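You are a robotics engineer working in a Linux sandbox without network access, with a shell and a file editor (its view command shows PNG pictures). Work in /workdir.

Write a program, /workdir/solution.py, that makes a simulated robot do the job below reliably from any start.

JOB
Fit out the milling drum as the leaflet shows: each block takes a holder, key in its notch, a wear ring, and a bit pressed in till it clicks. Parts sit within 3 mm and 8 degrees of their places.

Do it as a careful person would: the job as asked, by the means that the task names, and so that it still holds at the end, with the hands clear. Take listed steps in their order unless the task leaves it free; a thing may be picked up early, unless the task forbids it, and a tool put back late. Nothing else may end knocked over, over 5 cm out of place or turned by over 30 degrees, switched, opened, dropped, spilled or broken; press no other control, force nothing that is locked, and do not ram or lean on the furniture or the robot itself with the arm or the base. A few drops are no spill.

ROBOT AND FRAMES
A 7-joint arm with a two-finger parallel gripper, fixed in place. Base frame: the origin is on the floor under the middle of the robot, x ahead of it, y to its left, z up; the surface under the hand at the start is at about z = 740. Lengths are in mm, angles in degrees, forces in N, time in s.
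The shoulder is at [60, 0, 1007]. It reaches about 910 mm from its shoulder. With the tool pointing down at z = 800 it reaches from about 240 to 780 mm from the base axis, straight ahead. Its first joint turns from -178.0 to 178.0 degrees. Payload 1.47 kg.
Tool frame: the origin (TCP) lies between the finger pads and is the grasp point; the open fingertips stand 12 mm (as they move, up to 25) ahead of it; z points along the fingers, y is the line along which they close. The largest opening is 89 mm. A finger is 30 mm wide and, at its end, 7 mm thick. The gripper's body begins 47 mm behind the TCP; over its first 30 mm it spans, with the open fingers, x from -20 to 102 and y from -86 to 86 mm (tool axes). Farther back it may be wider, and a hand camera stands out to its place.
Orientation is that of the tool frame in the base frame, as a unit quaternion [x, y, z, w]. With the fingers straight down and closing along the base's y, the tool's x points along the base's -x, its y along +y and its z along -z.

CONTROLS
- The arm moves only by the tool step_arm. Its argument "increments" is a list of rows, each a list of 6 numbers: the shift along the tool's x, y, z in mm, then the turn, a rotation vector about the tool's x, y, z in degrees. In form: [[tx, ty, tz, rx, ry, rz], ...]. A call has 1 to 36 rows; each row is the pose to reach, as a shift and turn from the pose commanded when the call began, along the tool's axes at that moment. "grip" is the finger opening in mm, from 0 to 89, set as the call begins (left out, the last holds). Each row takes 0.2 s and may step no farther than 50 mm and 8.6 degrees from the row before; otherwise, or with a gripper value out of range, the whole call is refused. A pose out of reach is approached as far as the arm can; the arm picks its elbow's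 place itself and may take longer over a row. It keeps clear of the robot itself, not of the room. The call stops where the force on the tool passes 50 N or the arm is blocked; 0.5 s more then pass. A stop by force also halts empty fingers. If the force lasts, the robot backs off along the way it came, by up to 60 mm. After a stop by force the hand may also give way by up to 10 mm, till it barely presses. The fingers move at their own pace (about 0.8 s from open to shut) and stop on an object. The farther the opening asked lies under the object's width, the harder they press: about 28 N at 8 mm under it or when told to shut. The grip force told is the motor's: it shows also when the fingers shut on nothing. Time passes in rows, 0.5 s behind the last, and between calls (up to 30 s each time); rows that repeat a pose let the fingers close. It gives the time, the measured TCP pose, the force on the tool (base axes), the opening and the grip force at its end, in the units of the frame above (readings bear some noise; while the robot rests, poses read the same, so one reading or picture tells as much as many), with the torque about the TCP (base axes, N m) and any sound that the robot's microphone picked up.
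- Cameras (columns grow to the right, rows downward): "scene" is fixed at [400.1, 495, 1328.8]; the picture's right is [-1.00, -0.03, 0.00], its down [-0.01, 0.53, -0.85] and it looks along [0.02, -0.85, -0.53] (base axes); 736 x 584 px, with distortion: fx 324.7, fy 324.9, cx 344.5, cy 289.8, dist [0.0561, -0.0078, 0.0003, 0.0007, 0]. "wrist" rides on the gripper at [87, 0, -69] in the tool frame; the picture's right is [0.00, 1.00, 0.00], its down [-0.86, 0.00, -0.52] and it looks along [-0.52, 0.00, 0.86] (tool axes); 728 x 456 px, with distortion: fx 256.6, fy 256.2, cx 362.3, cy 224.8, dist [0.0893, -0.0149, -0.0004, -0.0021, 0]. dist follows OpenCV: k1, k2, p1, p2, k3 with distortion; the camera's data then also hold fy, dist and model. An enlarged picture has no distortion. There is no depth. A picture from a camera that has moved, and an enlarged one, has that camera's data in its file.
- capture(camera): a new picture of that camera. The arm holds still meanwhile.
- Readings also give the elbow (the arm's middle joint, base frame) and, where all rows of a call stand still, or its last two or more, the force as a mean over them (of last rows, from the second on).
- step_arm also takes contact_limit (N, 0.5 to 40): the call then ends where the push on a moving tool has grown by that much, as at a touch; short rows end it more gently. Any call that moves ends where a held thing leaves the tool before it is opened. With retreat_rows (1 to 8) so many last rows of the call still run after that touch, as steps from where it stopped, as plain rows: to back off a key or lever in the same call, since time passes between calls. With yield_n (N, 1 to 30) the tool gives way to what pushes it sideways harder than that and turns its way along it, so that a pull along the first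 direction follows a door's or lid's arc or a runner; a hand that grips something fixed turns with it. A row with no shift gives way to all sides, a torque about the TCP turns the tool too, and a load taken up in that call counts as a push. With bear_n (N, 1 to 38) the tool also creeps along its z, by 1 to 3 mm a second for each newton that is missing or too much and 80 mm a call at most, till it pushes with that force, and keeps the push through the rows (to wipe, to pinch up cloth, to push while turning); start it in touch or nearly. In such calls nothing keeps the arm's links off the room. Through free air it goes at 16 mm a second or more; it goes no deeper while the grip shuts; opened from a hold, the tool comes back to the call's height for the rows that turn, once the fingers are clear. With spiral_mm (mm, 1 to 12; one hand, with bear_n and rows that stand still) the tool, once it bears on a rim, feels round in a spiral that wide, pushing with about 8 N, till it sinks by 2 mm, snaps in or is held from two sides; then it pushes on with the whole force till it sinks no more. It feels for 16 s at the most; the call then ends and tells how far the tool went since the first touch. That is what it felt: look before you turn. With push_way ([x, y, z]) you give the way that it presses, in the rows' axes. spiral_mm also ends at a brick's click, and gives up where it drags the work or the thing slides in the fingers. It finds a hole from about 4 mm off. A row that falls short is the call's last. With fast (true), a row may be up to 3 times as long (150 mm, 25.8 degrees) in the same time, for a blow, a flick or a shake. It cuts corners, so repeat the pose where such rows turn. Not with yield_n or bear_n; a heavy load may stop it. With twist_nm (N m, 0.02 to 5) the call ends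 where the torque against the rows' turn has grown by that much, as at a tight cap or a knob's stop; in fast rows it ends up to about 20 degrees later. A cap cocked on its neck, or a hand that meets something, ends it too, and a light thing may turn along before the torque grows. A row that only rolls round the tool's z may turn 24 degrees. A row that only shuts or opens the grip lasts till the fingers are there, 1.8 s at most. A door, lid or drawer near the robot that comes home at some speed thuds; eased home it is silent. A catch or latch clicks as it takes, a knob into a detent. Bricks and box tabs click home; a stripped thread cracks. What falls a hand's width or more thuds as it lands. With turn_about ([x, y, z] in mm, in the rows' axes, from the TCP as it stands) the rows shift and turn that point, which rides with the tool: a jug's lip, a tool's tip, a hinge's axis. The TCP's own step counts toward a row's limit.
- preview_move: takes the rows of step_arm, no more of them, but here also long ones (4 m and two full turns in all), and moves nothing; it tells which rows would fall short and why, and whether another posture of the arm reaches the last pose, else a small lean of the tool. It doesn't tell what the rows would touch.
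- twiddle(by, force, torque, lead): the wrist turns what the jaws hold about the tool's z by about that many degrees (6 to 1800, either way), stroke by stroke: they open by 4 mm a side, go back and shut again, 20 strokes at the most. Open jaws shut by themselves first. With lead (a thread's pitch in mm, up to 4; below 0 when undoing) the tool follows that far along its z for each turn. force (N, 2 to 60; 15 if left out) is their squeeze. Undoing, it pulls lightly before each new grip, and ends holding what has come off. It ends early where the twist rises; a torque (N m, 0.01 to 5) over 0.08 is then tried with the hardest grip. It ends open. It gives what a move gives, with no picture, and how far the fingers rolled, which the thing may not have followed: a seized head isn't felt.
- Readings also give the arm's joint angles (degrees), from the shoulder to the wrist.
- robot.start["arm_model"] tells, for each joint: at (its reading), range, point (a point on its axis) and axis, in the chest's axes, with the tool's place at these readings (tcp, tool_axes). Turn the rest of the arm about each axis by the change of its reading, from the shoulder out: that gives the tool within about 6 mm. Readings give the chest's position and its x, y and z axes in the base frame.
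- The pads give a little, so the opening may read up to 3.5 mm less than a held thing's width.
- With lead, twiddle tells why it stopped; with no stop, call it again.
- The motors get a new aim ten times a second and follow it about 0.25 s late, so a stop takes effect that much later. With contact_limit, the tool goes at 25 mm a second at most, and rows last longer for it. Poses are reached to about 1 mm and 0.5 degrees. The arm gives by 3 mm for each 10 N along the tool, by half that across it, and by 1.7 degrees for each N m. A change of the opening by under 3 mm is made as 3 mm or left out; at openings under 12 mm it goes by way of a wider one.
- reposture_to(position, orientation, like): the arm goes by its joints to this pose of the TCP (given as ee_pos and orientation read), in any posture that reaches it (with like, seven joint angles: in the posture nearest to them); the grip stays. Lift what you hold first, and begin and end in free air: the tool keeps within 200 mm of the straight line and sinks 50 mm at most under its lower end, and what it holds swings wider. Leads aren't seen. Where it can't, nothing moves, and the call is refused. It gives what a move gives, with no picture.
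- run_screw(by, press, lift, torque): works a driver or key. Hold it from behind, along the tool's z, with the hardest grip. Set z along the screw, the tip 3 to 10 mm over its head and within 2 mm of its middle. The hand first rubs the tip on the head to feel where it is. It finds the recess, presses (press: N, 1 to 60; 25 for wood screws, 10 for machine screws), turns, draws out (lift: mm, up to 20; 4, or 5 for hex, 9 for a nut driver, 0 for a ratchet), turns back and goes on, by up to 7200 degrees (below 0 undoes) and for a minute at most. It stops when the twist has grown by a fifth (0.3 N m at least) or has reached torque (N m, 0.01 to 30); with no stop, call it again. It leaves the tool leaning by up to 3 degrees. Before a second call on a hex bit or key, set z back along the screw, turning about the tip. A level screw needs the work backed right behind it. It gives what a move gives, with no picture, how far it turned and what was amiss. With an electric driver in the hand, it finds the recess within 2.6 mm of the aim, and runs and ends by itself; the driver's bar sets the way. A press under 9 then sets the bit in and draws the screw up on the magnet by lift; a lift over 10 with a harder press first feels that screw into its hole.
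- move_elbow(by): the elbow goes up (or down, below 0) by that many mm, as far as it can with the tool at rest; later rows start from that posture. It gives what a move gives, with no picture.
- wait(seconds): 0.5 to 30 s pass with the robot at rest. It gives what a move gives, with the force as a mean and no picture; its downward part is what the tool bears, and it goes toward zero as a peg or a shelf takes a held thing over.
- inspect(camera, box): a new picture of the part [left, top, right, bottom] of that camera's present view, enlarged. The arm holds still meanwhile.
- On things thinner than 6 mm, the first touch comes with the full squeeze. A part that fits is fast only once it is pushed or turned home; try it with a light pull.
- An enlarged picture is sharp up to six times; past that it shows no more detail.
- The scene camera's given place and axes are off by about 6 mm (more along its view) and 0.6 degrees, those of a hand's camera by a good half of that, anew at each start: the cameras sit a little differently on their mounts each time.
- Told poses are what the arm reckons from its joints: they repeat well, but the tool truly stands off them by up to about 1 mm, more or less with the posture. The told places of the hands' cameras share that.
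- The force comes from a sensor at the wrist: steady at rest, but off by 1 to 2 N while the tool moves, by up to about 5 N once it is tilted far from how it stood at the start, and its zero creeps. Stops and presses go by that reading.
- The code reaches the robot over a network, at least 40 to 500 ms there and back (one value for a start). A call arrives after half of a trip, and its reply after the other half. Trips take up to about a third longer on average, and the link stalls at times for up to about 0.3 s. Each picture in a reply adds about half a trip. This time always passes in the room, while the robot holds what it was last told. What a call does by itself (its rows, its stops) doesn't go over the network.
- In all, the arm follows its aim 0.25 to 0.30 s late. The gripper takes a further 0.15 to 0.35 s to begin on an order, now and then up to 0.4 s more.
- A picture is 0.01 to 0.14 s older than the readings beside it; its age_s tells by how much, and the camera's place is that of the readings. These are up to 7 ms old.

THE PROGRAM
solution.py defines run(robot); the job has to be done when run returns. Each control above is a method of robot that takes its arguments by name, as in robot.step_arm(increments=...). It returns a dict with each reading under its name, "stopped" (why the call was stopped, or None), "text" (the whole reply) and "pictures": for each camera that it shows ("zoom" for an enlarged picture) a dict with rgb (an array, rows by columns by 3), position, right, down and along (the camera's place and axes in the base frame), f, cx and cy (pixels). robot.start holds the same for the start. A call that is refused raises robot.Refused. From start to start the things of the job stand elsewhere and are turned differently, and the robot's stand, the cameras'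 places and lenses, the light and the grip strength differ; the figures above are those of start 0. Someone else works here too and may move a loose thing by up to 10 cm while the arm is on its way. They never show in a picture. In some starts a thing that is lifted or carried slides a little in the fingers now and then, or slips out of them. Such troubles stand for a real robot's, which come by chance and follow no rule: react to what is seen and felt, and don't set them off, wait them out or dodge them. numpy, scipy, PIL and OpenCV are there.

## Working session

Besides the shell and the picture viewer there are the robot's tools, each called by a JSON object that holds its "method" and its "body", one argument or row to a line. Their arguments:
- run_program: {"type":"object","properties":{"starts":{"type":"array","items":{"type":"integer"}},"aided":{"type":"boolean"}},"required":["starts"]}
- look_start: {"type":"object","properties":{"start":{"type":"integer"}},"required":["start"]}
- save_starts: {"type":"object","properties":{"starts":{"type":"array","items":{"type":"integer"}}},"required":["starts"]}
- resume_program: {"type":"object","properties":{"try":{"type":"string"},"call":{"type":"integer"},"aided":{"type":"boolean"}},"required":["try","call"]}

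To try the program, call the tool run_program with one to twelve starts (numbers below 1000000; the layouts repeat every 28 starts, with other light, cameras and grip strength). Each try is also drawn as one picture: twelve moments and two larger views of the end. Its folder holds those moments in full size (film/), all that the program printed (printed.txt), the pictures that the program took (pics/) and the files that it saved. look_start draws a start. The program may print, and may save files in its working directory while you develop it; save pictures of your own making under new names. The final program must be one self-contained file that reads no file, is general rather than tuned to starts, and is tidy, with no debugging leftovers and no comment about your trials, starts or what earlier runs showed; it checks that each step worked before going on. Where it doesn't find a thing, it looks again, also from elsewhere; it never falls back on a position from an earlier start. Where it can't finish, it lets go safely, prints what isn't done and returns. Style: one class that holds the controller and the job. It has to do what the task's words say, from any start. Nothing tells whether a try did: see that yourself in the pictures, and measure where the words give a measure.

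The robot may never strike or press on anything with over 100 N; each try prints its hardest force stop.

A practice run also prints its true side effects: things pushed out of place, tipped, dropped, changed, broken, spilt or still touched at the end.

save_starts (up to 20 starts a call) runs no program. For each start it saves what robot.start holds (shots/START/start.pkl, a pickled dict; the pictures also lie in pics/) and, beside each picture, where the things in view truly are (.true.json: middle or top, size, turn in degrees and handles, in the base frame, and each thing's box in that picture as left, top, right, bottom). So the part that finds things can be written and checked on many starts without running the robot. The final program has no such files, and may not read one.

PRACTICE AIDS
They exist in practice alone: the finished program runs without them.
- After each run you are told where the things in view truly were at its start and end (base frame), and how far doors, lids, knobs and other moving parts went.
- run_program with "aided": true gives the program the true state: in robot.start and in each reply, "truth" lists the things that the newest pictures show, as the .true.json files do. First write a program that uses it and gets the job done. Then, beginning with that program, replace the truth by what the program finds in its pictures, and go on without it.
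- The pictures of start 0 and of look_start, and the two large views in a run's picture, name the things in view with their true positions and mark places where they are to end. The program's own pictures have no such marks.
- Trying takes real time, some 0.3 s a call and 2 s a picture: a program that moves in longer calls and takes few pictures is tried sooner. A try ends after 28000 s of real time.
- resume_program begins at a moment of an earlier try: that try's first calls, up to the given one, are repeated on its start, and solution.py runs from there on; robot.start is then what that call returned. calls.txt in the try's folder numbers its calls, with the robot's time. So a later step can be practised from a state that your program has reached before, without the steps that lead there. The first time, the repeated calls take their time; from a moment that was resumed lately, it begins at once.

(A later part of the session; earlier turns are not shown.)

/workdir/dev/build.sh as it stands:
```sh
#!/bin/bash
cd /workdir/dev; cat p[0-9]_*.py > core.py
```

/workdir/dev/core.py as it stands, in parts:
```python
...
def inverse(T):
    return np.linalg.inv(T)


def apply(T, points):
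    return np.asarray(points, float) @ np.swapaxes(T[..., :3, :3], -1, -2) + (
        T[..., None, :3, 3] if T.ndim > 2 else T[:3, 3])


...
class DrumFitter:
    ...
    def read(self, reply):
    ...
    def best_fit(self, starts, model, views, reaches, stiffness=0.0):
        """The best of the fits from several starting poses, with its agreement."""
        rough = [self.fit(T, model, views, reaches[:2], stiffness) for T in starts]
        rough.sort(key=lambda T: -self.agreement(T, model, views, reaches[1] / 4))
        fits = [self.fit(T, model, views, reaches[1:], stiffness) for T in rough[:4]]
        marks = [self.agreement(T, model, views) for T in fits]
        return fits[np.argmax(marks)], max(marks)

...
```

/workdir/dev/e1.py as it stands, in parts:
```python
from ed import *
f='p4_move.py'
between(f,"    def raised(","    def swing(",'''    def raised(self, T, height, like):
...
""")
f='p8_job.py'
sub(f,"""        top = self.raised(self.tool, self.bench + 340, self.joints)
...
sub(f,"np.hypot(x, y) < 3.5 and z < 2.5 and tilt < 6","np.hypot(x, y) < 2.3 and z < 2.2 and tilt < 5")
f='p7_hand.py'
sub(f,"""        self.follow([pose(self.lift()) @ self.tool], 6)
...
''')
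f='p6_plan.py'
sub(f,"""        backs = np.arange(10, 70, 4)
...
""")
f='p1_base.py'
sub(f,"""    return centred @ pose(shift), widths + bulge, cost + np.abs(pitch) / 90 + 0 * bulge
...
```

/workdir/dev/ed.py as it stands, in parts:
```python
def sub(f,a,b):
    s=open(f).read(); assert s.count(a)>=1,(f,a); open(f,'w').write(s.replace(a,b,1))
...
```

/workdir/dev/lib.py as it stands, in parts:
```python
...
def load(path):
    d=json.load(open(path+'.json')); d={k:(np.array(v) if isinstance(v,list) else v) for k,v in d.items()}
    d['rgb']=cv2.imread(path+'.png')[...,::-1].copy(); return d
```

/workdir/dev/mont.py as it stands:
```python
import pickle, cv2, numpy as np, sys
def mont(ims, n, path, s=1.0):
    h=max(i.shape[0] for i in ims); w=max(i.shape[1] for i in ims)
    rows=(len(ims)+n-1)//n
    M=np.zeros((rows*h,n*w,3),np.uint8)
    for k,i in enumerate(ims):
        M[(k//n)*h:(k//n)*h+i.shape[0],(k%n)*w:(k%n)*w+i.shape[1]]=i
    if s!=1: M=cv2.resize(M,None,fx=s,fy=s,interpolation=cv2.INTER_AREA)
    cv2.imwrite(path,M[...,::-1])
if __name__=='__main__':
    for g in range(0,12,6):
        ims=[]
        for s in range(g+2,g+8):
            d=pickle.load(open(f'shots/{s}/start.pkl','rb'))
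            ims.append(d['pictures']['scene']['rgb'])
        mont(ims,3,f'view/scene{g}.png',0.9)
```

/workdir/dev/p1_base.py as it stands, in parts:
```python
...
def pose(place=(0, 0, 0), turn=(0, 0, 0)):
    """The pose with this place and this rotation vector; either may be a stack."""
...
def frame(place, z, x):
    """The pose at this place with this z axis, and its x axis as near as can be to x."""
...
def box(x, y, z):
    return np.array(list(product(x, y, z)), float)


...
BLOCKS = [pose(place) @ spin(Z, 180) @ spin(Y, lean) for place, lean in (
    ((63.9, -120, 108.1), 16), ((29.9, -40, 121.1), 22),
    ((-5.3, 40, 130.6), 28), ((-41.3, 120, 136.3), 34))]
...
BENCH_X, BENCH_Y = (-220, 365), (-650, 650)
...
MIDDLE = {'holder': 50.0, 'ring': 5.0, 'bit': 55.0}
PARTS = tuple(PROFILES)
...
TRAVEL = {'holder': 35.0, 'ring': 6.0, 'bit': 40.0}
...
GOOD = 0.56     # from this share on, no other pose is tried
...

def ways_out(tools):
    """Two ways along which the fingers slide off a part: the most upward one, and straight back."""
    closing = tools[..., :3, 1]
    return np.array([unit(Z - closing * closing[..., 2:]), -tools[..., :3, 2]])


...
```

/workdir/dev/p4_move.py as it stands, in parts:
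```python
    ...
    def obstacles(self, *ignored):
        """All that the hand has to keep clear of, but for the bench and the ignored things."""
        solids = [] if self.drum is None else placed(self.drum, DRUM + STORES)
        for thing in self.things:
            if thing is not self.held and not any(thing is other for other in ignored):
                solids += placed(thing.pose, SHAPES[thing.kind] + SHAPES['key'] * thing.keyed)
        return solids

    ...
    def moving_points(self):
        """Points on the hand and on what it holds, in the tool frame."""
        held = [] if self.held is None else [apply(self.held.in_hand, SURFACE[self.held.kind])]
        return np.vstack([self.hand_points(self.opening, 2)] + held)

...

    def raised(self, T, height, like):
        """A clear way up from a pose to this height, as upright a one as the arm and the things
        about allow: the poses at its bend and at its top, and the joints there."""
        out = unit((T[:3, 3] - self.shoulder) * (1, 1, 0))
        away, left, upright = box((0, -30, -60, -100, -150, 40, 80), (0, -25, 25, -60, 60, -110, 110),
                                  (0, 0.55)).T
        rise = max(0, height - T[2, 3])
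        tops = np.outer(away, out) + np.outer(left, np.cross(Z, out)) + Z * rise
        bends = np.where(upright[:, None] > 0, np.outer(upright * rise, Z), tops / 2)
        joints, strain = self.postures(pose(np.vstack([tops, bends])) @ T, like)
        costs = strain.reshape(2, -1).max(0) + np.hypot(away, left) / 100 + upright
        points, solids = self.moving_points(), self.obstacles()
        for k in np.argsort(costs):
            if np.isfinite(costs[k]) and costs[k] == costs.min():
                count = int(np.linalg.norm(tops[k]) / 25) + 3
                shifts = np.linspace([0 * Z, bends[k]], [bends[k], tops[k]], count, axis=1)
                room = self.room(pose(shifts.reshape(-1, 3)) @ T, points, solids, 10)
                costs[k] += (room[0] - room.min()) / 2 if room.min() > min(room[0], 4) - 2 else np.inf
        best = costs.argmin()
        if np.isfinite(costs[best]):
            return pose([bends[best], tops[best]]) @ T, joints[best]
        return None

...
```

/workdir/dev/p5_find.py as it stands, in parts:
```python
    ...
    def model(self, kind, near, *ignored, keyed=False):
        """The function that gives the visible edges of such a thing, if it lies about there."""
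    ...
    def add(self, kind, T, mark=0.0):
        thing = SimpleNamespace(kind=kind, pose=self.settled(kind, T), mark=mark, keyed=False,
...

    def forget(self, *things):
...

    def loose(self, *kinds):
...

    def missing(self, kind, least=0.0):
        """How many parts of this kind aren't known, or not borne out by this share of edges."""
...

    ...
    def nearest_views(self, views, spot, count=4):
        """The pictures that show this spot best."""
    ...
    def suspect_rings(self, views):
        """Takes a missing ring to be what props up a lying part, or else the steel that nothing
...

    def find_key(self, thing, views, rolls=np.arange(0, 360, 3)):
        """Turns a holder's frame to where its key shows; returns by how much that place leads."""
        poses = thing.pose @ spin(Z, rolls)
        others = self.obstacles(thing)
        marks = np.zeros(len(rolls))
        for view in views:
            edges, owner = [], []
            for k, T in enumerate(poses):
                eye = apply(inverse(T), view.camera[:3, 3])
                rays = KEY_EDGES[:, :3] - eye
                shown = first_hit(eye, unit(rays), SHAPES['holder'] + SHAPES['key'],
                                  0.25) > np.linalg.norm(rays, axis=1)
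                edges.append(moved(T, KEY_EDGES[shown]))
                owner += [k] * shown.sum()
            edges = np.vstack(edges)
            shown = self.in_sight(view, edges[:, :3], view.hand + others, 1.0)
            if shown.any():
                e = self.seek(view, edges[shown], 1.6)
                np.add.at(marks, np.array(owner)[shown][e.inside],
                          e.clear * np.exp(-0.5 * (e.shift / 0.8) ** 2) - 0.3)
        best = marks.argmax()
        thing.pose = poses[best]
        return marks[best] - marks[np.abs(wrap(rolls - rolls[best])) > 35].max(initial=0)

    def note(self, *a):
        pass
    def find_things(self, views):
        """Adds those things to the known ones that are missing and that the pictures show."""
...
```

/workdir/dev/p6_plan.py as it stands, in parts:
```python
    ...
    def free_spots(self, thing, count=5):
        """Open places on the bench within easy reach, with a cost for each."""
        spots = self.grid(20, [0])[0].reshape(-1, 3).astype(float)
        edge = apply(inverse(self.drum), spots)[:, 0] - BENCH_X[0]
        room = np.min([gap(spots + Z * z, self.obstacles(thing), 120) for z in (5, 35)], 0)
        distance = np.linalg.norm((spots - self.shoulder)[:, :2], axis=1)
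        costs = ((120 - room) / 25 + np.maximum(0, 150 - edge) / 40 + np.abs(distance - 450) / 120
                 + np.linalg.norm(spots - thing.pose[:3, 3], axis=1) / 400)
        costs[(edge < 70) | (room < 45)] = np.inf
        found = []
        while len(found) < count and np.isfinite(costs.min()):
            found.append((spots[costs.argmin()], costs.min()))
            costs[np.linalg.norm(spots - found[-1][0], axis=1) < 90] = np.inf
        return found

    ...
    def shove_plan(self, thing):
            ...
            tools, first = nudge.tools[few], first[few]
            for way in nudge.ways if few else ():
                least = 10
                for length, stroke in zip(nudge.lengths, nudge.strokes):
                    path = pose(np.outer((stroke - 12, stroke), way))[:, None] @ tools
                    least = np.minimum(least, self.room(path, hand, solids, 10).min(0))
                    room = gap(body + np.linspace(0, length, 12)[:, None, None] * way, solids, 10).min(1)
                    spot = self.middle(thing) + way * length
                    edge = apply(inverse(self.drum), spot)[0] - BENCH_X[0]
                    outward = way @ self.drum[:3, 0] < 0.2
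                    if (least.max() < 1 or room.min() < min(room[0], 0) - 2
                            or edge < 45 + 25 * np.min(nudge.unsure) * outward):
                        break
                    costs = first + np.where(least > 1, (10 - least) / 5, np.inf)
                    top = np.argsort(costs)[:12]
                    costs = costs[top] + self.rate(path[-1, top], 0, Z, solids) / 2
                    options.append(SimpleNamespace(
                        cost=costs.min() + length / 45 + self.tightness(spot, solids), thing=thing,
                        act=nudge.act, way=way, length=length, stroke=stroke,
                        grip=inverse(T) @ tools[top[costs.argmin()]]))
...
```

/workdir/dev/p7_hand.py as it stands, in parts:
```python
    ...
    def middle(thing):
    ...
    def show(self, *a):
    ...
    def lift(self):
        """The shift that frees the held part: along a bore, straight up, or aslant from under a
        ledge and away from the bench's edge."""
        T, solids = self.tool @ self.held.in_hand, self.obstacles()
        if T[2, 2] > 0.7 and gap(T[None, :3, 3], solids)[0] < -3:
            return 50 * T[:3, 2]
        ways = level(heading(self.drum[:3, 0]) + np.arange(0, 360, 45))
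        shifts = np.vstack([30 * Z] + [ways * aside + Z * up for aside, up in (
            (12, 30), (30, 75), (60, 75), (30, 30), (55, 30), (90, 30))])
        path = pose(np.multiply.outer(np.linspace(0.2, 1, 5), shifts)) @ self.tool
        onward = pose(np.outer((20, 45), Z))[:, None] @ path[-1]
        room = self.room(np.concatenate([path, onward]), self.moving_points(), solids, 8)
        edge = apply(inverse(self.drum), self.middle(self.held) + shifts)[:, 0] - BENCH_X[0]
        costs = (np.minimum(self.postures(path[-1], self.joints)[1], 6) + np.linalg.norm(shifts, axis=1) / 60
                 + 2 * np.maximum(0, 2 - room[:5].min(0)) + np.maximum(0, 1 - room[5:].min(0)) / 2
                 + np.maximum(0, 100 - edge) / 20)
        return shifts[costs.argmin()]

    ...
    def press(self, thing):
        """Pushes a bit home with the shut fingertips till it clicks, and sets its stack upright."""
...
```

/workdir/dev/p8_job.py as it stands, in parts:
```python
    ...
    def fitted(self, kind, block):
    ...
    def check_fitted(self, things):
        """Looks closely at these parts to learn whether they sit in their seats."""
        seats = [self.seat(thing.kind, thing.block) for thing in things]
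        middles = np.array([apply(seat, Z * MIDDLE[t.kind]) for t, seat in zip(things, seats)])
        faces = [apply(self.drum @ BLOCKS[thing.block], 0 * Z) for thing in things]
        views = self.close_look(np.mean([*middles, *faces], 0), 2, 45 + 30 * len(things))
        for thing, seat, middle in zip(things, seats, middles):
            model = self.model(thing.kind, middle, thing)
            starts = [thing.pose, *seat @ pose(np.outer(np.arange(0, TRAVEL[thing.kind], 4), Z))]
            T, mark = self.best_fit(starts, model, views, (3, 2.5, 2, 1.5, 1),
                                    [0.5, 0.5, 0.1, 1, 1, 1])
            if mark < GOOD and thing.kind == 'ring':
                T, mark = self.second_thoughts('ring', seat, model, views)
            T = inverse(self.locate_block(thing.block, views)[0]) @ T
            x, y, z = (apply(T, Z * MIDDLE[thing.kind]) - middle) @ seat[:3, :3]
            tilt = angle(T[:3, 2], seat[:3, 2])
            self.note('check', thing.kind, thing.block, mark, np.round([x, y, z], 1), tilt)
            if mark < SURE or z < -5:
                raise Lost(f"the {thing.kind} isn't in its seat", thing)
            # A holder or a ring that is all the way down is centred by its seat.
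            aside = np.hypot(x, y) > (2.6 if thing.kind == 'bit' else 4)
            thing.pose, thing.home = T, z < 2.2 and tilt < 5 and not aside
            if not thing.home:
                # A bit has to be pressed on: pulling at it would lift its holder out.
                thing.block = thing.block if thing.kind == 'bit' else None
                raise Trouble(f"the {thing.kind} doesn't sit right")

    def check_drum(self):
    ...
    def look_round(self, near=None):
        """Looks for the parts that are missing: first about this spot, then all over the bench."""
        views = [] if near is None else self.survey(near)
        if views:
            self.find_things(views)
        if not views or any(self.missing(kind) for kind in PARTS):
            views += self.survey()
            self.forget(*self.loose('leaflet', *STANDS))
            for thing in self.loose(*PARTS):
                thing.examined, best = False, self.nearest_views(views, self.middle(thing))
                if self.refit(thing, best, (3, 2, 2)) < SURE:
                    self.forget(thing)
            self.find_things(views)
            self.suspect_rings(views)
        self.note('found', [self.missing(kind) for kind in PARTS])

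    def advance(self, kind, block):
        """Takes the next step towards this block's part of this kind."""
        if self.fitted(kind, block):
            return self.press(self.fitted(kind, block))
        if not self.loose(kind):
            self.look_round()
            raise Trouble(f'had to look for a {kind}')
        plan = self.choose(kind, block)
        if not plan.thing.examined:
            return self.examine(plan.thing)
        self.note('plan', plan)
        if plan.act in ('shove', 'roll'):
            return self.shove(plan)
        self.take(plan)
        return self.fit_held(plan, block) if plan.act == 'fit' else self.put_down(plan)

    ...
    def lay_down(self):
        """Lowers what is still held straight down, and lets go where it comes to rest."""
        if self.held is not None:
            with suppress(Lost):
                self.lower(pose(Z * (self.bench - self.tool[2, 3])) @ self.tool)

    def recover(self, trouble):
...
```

View /workdir/view/a.png

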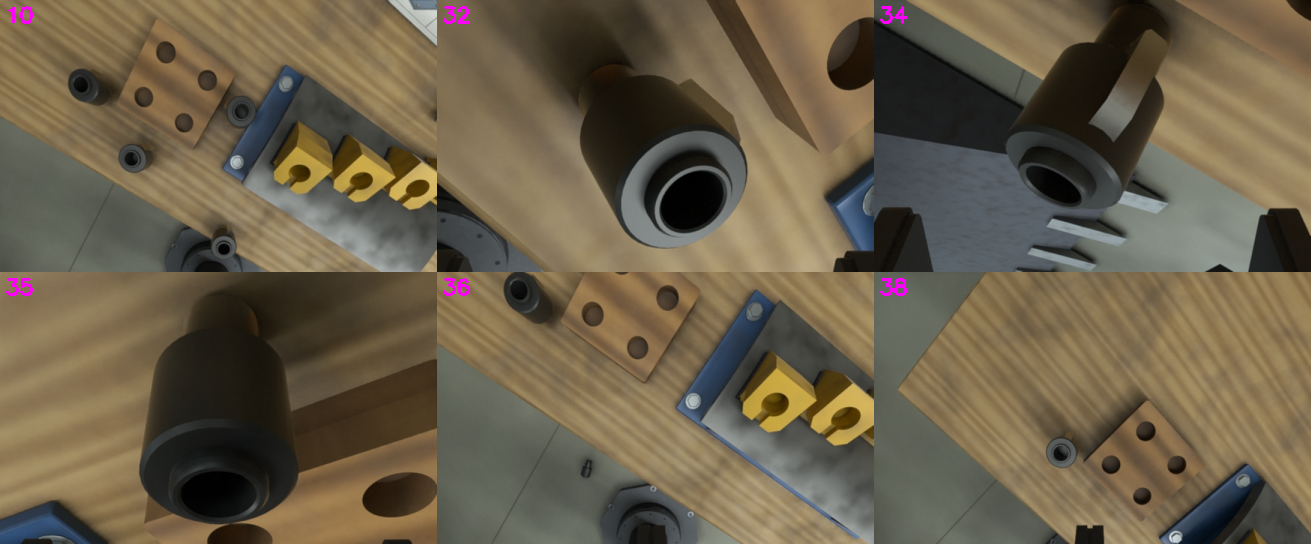

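```bash
cd /workdir/dev; cat > t41.py <<'E'
from off import *
import re,os
def nums(x): return np.array([float(v) for v in re.findall(r'-?\d+\.?\d*',x)])
for d in sorted(glob.glob('/workdir/runs/0[23][0-9]_start*')):
    if not os.path.exists(d+'/log.txt') or not os.path.exists(d+'/v020.pkl') or int(d.split('/')[-1][:3]) in (24,28,29,30,31,32,33,34): continue
    L=open(d+'/log.txt').read().split('\n'); D=inverse(pickle.load(open(d+'/v020.pkl','rb'))['drum'])
    for i,l in enumerate(L):
        if 'slipped out' in l:
            kind=l.split()[4]; p=next(x for x in L[i::-1] if ' plan ' in x); at=nums(p.split(' at ')[1])[:4]
            lift=next(x for x in L[i::-1] if ' lift ' in x); late=int(nums(l)[0]-nums(lift)[0])
            j=next((k for k in range(i,len(L)) if 'found [' in L[k]),i)
            f=[apply(D,nums(x.split(kind)[1])[1:4]).round() for x in L[i:j] if f'try {kind}' in x]
            a=apply(D,at[:3]).round()
            print(d.split('/')[-1],kind,'tilt',at[3],'call+',late,'from',a[:2],'to',f[-1] if f else None, (f[-1]-a)[:2] if f else '')
E
python3 t41.py | sort -k2,2 -s | sed 's/  */ /g'
```

```text
Traceback (most recent call last):
  File "/workdir/dev/t41.py", line 12, in <module>
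    f=[apply(D,nums(x.split(kind)[1])[1:4]).round() for x in L[i:j] if f'try {kind}' in x]
       ~~~~~^^^^^^^^^^^^^^^^^^^^^^^^^^^^^^^
  File "/workdir/dev/core.py", line 55, in apply
    return np.asarray(points, float) @ np.swapaxes(T[..., :3, :3], -1, -2) + (
           ~~~~~~~~~~~~~~~~~~~~~~~~~~^~~~~~~~~~~~~~~~~~~~~~~~~~~~~~~~~~~~~
ValueError: matmul: Input operand 1 has a mismatch in its core dimension 0, with gufunc signature (n?,k),(k,m?)->(n?,m?) (size 3 is different from 1)
```

```bash
cd /workdir/dev; sed -i "s/if f'try {kind}' in x\]/if f'try {kind}' in x and len(nums(x.split(kind)[1]))==4]/" t41.py; python3 t41.py | sort -k2,2 -s | sed 's/  */ /g'
```

```text
023_start4 bit tilt 89.0 call+ 32 from [ 189. -302.] to None 
023_start6 bit tilt 77.0 call+ 45 from [ -35. -444.] to None 
023_start6 bit tilt 89.0 call+ 1 from [ -14. -503.] to None 
025_start10 bit tilt 90.0 call+ 1 from [-262. -381.] to None 
025_start10 bit tilt 89.0 call+ 1 from [-185. -97.] to None 
025_start45 bit tilt 90.0 call+ 1 from [ -61. -525.] to None 
036_start87 bit tilt 89.0 call+ 1 from [ -52. -334.] to [ -87. -371. 19.] [-35. -37.]
036_start89 bit tilt 90.0 call+ 2 from [-185. -474.] to [ -99. -265. 19.] [ 86. 209.]
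036_start89 bit tilt 90.0 call+ 1 from [ 108. -121.] to [ 180. -136. 19.] [ 72. -15.]
023_start2 holder tilt 0.0 call+ 2 from [ 92. 266.] to None 
025_start43 holder tilt 0.0 call+ 1 from [ 76. 251.] to None 
027_start38 holder tilt 0.0 call+ 1 from [-158. 265.] to None 
035_start74 holder tilt 0.0 call+ 2 from [-208. 384.] to [-168. 256. 22.] [ 40. -128.]
035_start77 holder tilt 0.0 call+ 2 from [139. 158.] to [226. 221. 22.] [87. 63.]
036_start91 holder tilt 0.0 call+ 1 from [-154. 334.] to None 
023_start6 ring tilt 1.0 call+ 46 from [-124. -109.] to None 
023_start6 ring tilt 1.0 call+ 2 from [-183. -377.] to None 
025_start10 ring tilt 1.0 call+ 1 from [-116. -310.] to None 
025_start34 ring tilt 0.0 call+ 1 from [ 12. -457.] to None 
025_start41 ring tilt 1.0 call+ 1 from [-72. 530.] to None 
027_start25 ring tilt 0.0 call+ 2 from [-158. -295.] to None 
027_start26 ring tilt 0.0 call+ 1 from [ -19. -227.] to None 
027_start64 ring tilt 1.0 call+ 48 from [146. -83.] to None 
035_start76 ring tilt 1.0 call+ 2 from [ -96. -229.] to [ -56. -354. 6.] [ 40. -125.]
035_start911 ring tilt 1.0 call+ 1 from [ 92. -443.] to [ 86. -438. 4.] [-6. 5.]
035_start911 ring tilt 1.0 call+ 2 from [-134. 27.] to [-151. 7. 5.] [-17. -20.]
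036_start84 ring tilt 1.0 call+ 1 from [-168. -386.] to [-110. -386. 5.] [58. 0.]
036_start84 ring tilt 1.0 call+ 1 from [-111. -387.] to [-147. -257. 5.] [-36. 130.]
036_start88 ring tilt 1.0 call+ 1 from [ 170. -434.] to [ 159. -428. 5.] [-11. 6.]
036_start92 ring tilt 1.0 call+ 1 from [-124. -10.] to [-146. 43. 4.] [-22. 53.]
036_start92 ring tilt 1.0 call+ 45 from [-146. 43.] to [-133. 54. 5.] [13. 11.]
```

```bash
cd /workdir/dev; cat > e2.py <<'E'
from ed import *
sub('p4_move.py','''    def raised(self''','''    def inland(self, points):
        """How far these points lie behind the bench's front edge."""
        return apply(inverse(self.drum), points)[..., 0] - BENCH_X[0]

    def raised(self''')
sub('p4_move.py','''        """A clear way up from a pose to this height, as upright a one as the arm and the things
        about allow: the poses at its bend and at its top, and the joints there."""''',
'''        """A clear way up from a pose to this height: the poses at its bend and at its top, and the
        joints there. It is as upright as can be, but keeps a held part well over the bench."""''')
sub('p4_move.py','''        away, left, upright = box((0, -30, -60, -100, -150, 40, 80), (0, -25, 25, -60, 60, -110, 110),
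                                  (0, 0.55)).T''','''        away, left, upright = box((0, -30, -60, -100, -150, 40, 80, 130),
                                  (0, -25, 25, -60, 60, -110, 110), (0, 0.55)).T''')
sub('p4_move.py','''        points, solids = self.moving_points(), self.obstacles()
        for k in np.argsort(costs):''','''        if self.held is not None:
            costs += np.maximum(0, 170 - self.inland(T[:3, 3] + tops)) / 40
        points, solids = self.moving_points(), self.obstacles()
        for k in np.argsort(costs):''')
sub('p6_plan.py',"edge = apply(inverse(self.drum), spots)[:, 0] - BENCH_X[0]","edge = self.inland(spots)")
sub('p6_plan.py',"""                    edge = apply(inverse(self.drum), spot)[0] - BENCH_X[0]
""","")
sub('p6_plan.py',"or edge < 45 + 25","or self.inland(spot) < 45 + 25")
sub('p7_hand.py',"(12, 30), (30, 75), (60, 75), (30, 30), (55, 30), (90, 30))])","(12, 30), (30, 75), (60, 75), (95, 75), (30, 30), (55, 30), (90, 30))])")
sub('p7_hand.py',"""        edge = apply(inverse(self.drum), self.middle(self.held) + shifts)[:, 0] - BENCH_X[0]
""","")
sub('p7_hand.py',"+ np.maximum(0, 100 - edge) / 20)","+ np.maximum(0, 140 - self.inland(self.middle(self.held) + shifts)) / 25)")
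sub('p8_job.py','''                thing.block = thing.block if thing.kind == 'bit' else None
''','''                thing.block = thing.block if thing.kind == 'bit' else None
                thing.examined = thing.keyed
''')
sub('p8_job.py','''        if self.fitted(kind, block):
            return self.press(self.fitted(kind, block))
''','''        seated = self.fitted(kind, block)
        if seated:
            return self.press(seated) if kind == 'bit' else self.check_fitted([seated])
''')
sub('p5_find.py','''    def find_key(self''','''    def find_seated(self, views):
        """Finds missing parts that are in their seats or part of the way in."""
        for (stage, kind), block in product(enumerate(PARTS), range(len(BLOCKS))):
            if self.missing(kind) > 0 and sum(t.block == block for t in self.things) == stage:
                seat = self.seat(kind, block)
                spot = apply(seat, Z * MIDDLE[kind])
                T, mark = self.best_fit(seat @ on_the_way_in(kind), self.model(kind, spot),
                                        self.nearest_views(views, spot), (4, 3, 2, 2), 1.0)
                self.note('seated', kind, block, mark, inverse(seat) @ T)
                if mark > GOOD and (inverse(seat) @ T)[2, 3] > -3:
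                    thing = self.add(kind, T, mark)
                    thing.block, thing.keyed = block, kind == 'holder'

    def find_key(self''')
sub('p1_base.py','''def ways_out(''','''def on_the_way_in(kind):
    """Poses of a part along its way into its seat, in the seat's frame."""
    return pose(np.outer(np.arange(0, TRAVEL[kind], 4), Z))


def ways_out(''')
sub('p8_job.py',"starts = [thing.pose, *seat @ pose(np.outer(np.arange(0, TRAVEL[thing.kind], 4), Z))]","starts = [thing.pose, *seat @ on_the_way_in(thing.kind)]")
sub('p8_job.py',"""            self.find_things(views)
            self.suspect_rings(views)
        self.note""","""            self.find_things(views)
            self.find_seated(views)
            self.suspect_rings(views)
        self.note""")
E
python3 e2.py; ./build.sh; cat > t42.py <<'E'
from t23 import *
J,vs=load('036_start83',range(83,97)); J.find_seated(vs); show(J)
J,vs=load('036_start91',range(36,50)); J.forget(*J.loose('ring','bit')); J.find_seated(vs)
J,vs=load('035_start80',range(115,129)); J.forget(*J.loose('ring','bit'),J.fitted('ring',1)); J.find_seated(vs)
E
python3 t42.py
```

```text
   seated holder 2 0.77 [ 0.7 -0.3  9.8][-1.8 -1.1  0. ]
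leaflet None [655. 287. 740.] 0
holder stand None [417. 485. 740.] 0
bit stand None [ 489. -185.  741.] 0
bit None [316.  73. 762.] 85
bit None [ 259. -134.  760.] 90
bit None [ 367. -318.  760.] 90
bit None [ 233. -301.  761.] 90
holder 3 [390. 270. 889.] 34
holder 1 [464. 110. 875.] 22
holder 0 [501.  30. 863.] 16
ring 1 [452. 109. 905.] 22
ring 0 [492.  30. 893.] 16
ring None [411. 189. 913.] 20
ring None [314.  26. 746.] 0
holder 2 [423. 188. 893.] 27
   seated holder 2 0.17 [-0.3 -0.4 33.3][ 0.4 -0.5 -0. ]
   seated holder 3 0.18 [ 0.1 -0.  32.5][ 1.2 -1.7 -0. ]
   seated ring 0 0.39 [-0.1  1.5 -0.1][0.4 0.8 0. ]
   seated ring 1 0.46 [-0.3 -0.7  0.7][ 0.3  0.1 -0. ]
   seated ring 0 0.43 [ 0.5 -1.  -0.9][-0.2  0.3  0. ]
   seated ring 1 0.62 [ 1.1 -0.2 -1.4][-0.2 -0.3 -0. ]
   seated bit 1 0.30 [-1.8 -0.5  6.4][-0.3 -0.1  0. ]
   seated bit 2 0.26 [-1.3  0.2 -1.4][-0.1 -1.5 -0. ]
   seated bit 3 0.21 [-1.2  0.8 -0.9][-0.4 -0.4 -0. ]
```

```bash
cd /workdir; ls; cat solution.py; wc -l dev/p[0-9]_*.py; cat dev/mk.py; cat dev/dbg.py
```

```text
dev
pics
runs
shots
solution.py
start0
view
import sys; sys.path.insert(0,'/workdir/dev')
from dbg import *
def run(robot):
    Rec(robot).work()
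   351 dev/p1_base.py
   142 dev/p2_arm.py
   180 dev/p3_cam.py
   268 dev/p4_move.py
   390 dev/p5_find.py
   312 dev/p6_plan.py
   380 dev/p7_hand.py
   174 dev/p8_job.py
  2197 total
"""mk.py dev|final : writes /workdir/solution.py (final = core.py without the hooks)"""
import sys,re,os
os.system('/workdir/dev/build.sh')
if sys.argv[1]=='dev':
    open('/workdir/solution.py','w').write("import sys; sys.path.insert(0,'/workdir/dev')\nfrom dbg import *\ndef run(robot):\n    Rec(robot).work()\n")
else:
    s=open('/workdir/dev/core.py').read()
    s=re.sub(r"    def (note|show|checkpoint)\(self, \*a\):\n        pass\n\n?","",s)
    s=re.sub(r"^ *self\.(note|show|checkpoint)\(.*\)\n","",s,flags=re.M)
    s=s.rstrip()+"\n\n\ndef run(robot):\n    DrumFitter(robot).work()\n"
    s=re.sub(r"\n\n\n(    #|    def )",r"\n\n\1",s)
    open(sys.argv[2] if sys.argv[2:] else '/workdir/solution.py','w').write(s)
import sys, pickle, time, os, copy
sys.path.insert(0,'/workdir/dev')
from core import *
np.set_printoptions(suppress=True,precision=2,linewidth=170)
class Count:
    def __init__(s,r,n=0): s.r=r; s.start=r.start; s.Refused=r.Refused; s.n=n
    def __getattr__(s,k):
        f=getattr(s.r,k)
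        def g(**a):
            s.n+=1; return f(**a)
        return g
def fmt(x):
    if isinstance(x,np.ndarray) and x.shape==(4,4): return f'{x[:3,3].round(1)}{turn_of(x).round(1)}'
    if isinstance(x,(float,np.floating)): return f'{x:.2f}'
    if isinstance(x,SimpleNamespace):
        d=-x.grip[2,:3]; t=x.thing
        return f"{x.act} {t.kind} at {t.pose[:3,3].round()} tilt {angle(t.pose[:3,2],Z):.0f} cost {x.cost:.1f} pitch {np.degrees(np.arctan2(d[0],d[2])):.0f} "+(f"w{x.width:.0f} goal {x.goal[:3,3].round()} {x.goal[2,2]:.1f}" if x.act not in('shove','roll') else f"{(x.way*x.length).round()}")
    return str(x)[:60]
class Rec(DrumFitter):
    nview=0; quiet=('try',)
    def __init__(s,robot,state=None):
        if state is None: super().__init__(Count(robot))
        else:
            s.__dict__.update(pickle.load(open(state,'rb'))); s.robot=Count(robot,s.calls); s.read(robot.start)
    def checkpoint(s,tag=''):
        s.calls=s.robot.n; d={k:v for k,v in s.__dict__.items() if k not in('robot','reply')}
        s.log(f'== state {s.calls} {tag} t={s.reply["t"]:.0f}')
    def note(s,*a):
        s.log(f'[{s.robot.n} v{s.nview}]',*map(fmt,a))
    def log(s,*a):
        with open('log.txt','a') as f: print(*a,file=f)
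    def recover(s,t):
        s.log(f'[{s.robot.n} v{s.nview}] !!!',t); super().recover(t)
    def read(s,r):
        if r.get('heard') and hasattr(s,'drum'): s.log(f'[{s.robot.n}] heard',r['heard'])
        if r.get('stopped') and 'as much as was asked' not in r['stopped']: s.log(f'[{s.robot.n}] STOP',r['stopped'][:110])
        return super().read(r)
    def show(s,v,P):
        im=getattr(v,'drawn',None)
        if im is None: im=v.drawn=v.rgb.copy()
        for u in s.pixels(v.camera,v.lens,P[:,:3]):
            if abs(u).max()<2000: cv2.circle(im,(int(u[0]*16),int(u[1]*16)),16,(255,0,255),-1,cv2.LINE_AA,4)
        cv2.imwrite(f'show{v.n:03d}.png',im[...,::-1])
    def view(s,picture,on_hand=True):
        v=super().view(picture,on_hand)
        s.nview+=1; v.n=s.nview
        ok,buf=cv2.imencode('.png',picture['rgb'])
        pickle.dump(dict(pic={k:x for k,x in picture.items() if k!='rgb'},png=buf,tool=s.tool,opening=s.opening,mount=s.mount,drum=s.drum,on_hand=on_hand,
            things=[SimpleNamespace(**{k:x for k,x in vars(t).items() if k!='views'}) for t in s.things],held=[t is s.held for t in s.things]),open(f'v{s.nview:03d}.pkl','wb'))
        return v
    def take_stock(s):
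        if s.drum is None: super().take_stock()
    def route(s,goal,like,floor):
        way=super().route(goal,like,floor)
        if way is None: pickle.dump((goal,like,floor,{k:v for k,v in s.__dict__.items() if k not in('robot','reply')}),open(f'noway{s.robot.n:03d}.pkl','wb'))
        return way
def resumed(robot,run,k):
    d=pickle.load(open(f'/workdir/runs/{run}/v{k:03d}.pkl','rb')); n=int(run.split('start')[1])
    first=pickle.load(open(f'/workdir/shots/{n if os.path.exists(f"/workdir/shots/{n}") else n%28}/start.pkl','rb'))
    now=robot.start
    class R:
        start=dict(first,**{a:b for a,b in now.items() if a!='pictures'}); Refused=robot.Refused
        def __getattr__(s,k): return getattr(robot,k)
    J=Rec(R()); J.mount=d['mount']; J.drum=d['drum']; J.bench=J.drum[2,3]; J.things=d['things']
    J.held=next((t for t,h in zip(J.things,d['held']) if h),None)
    return J
```

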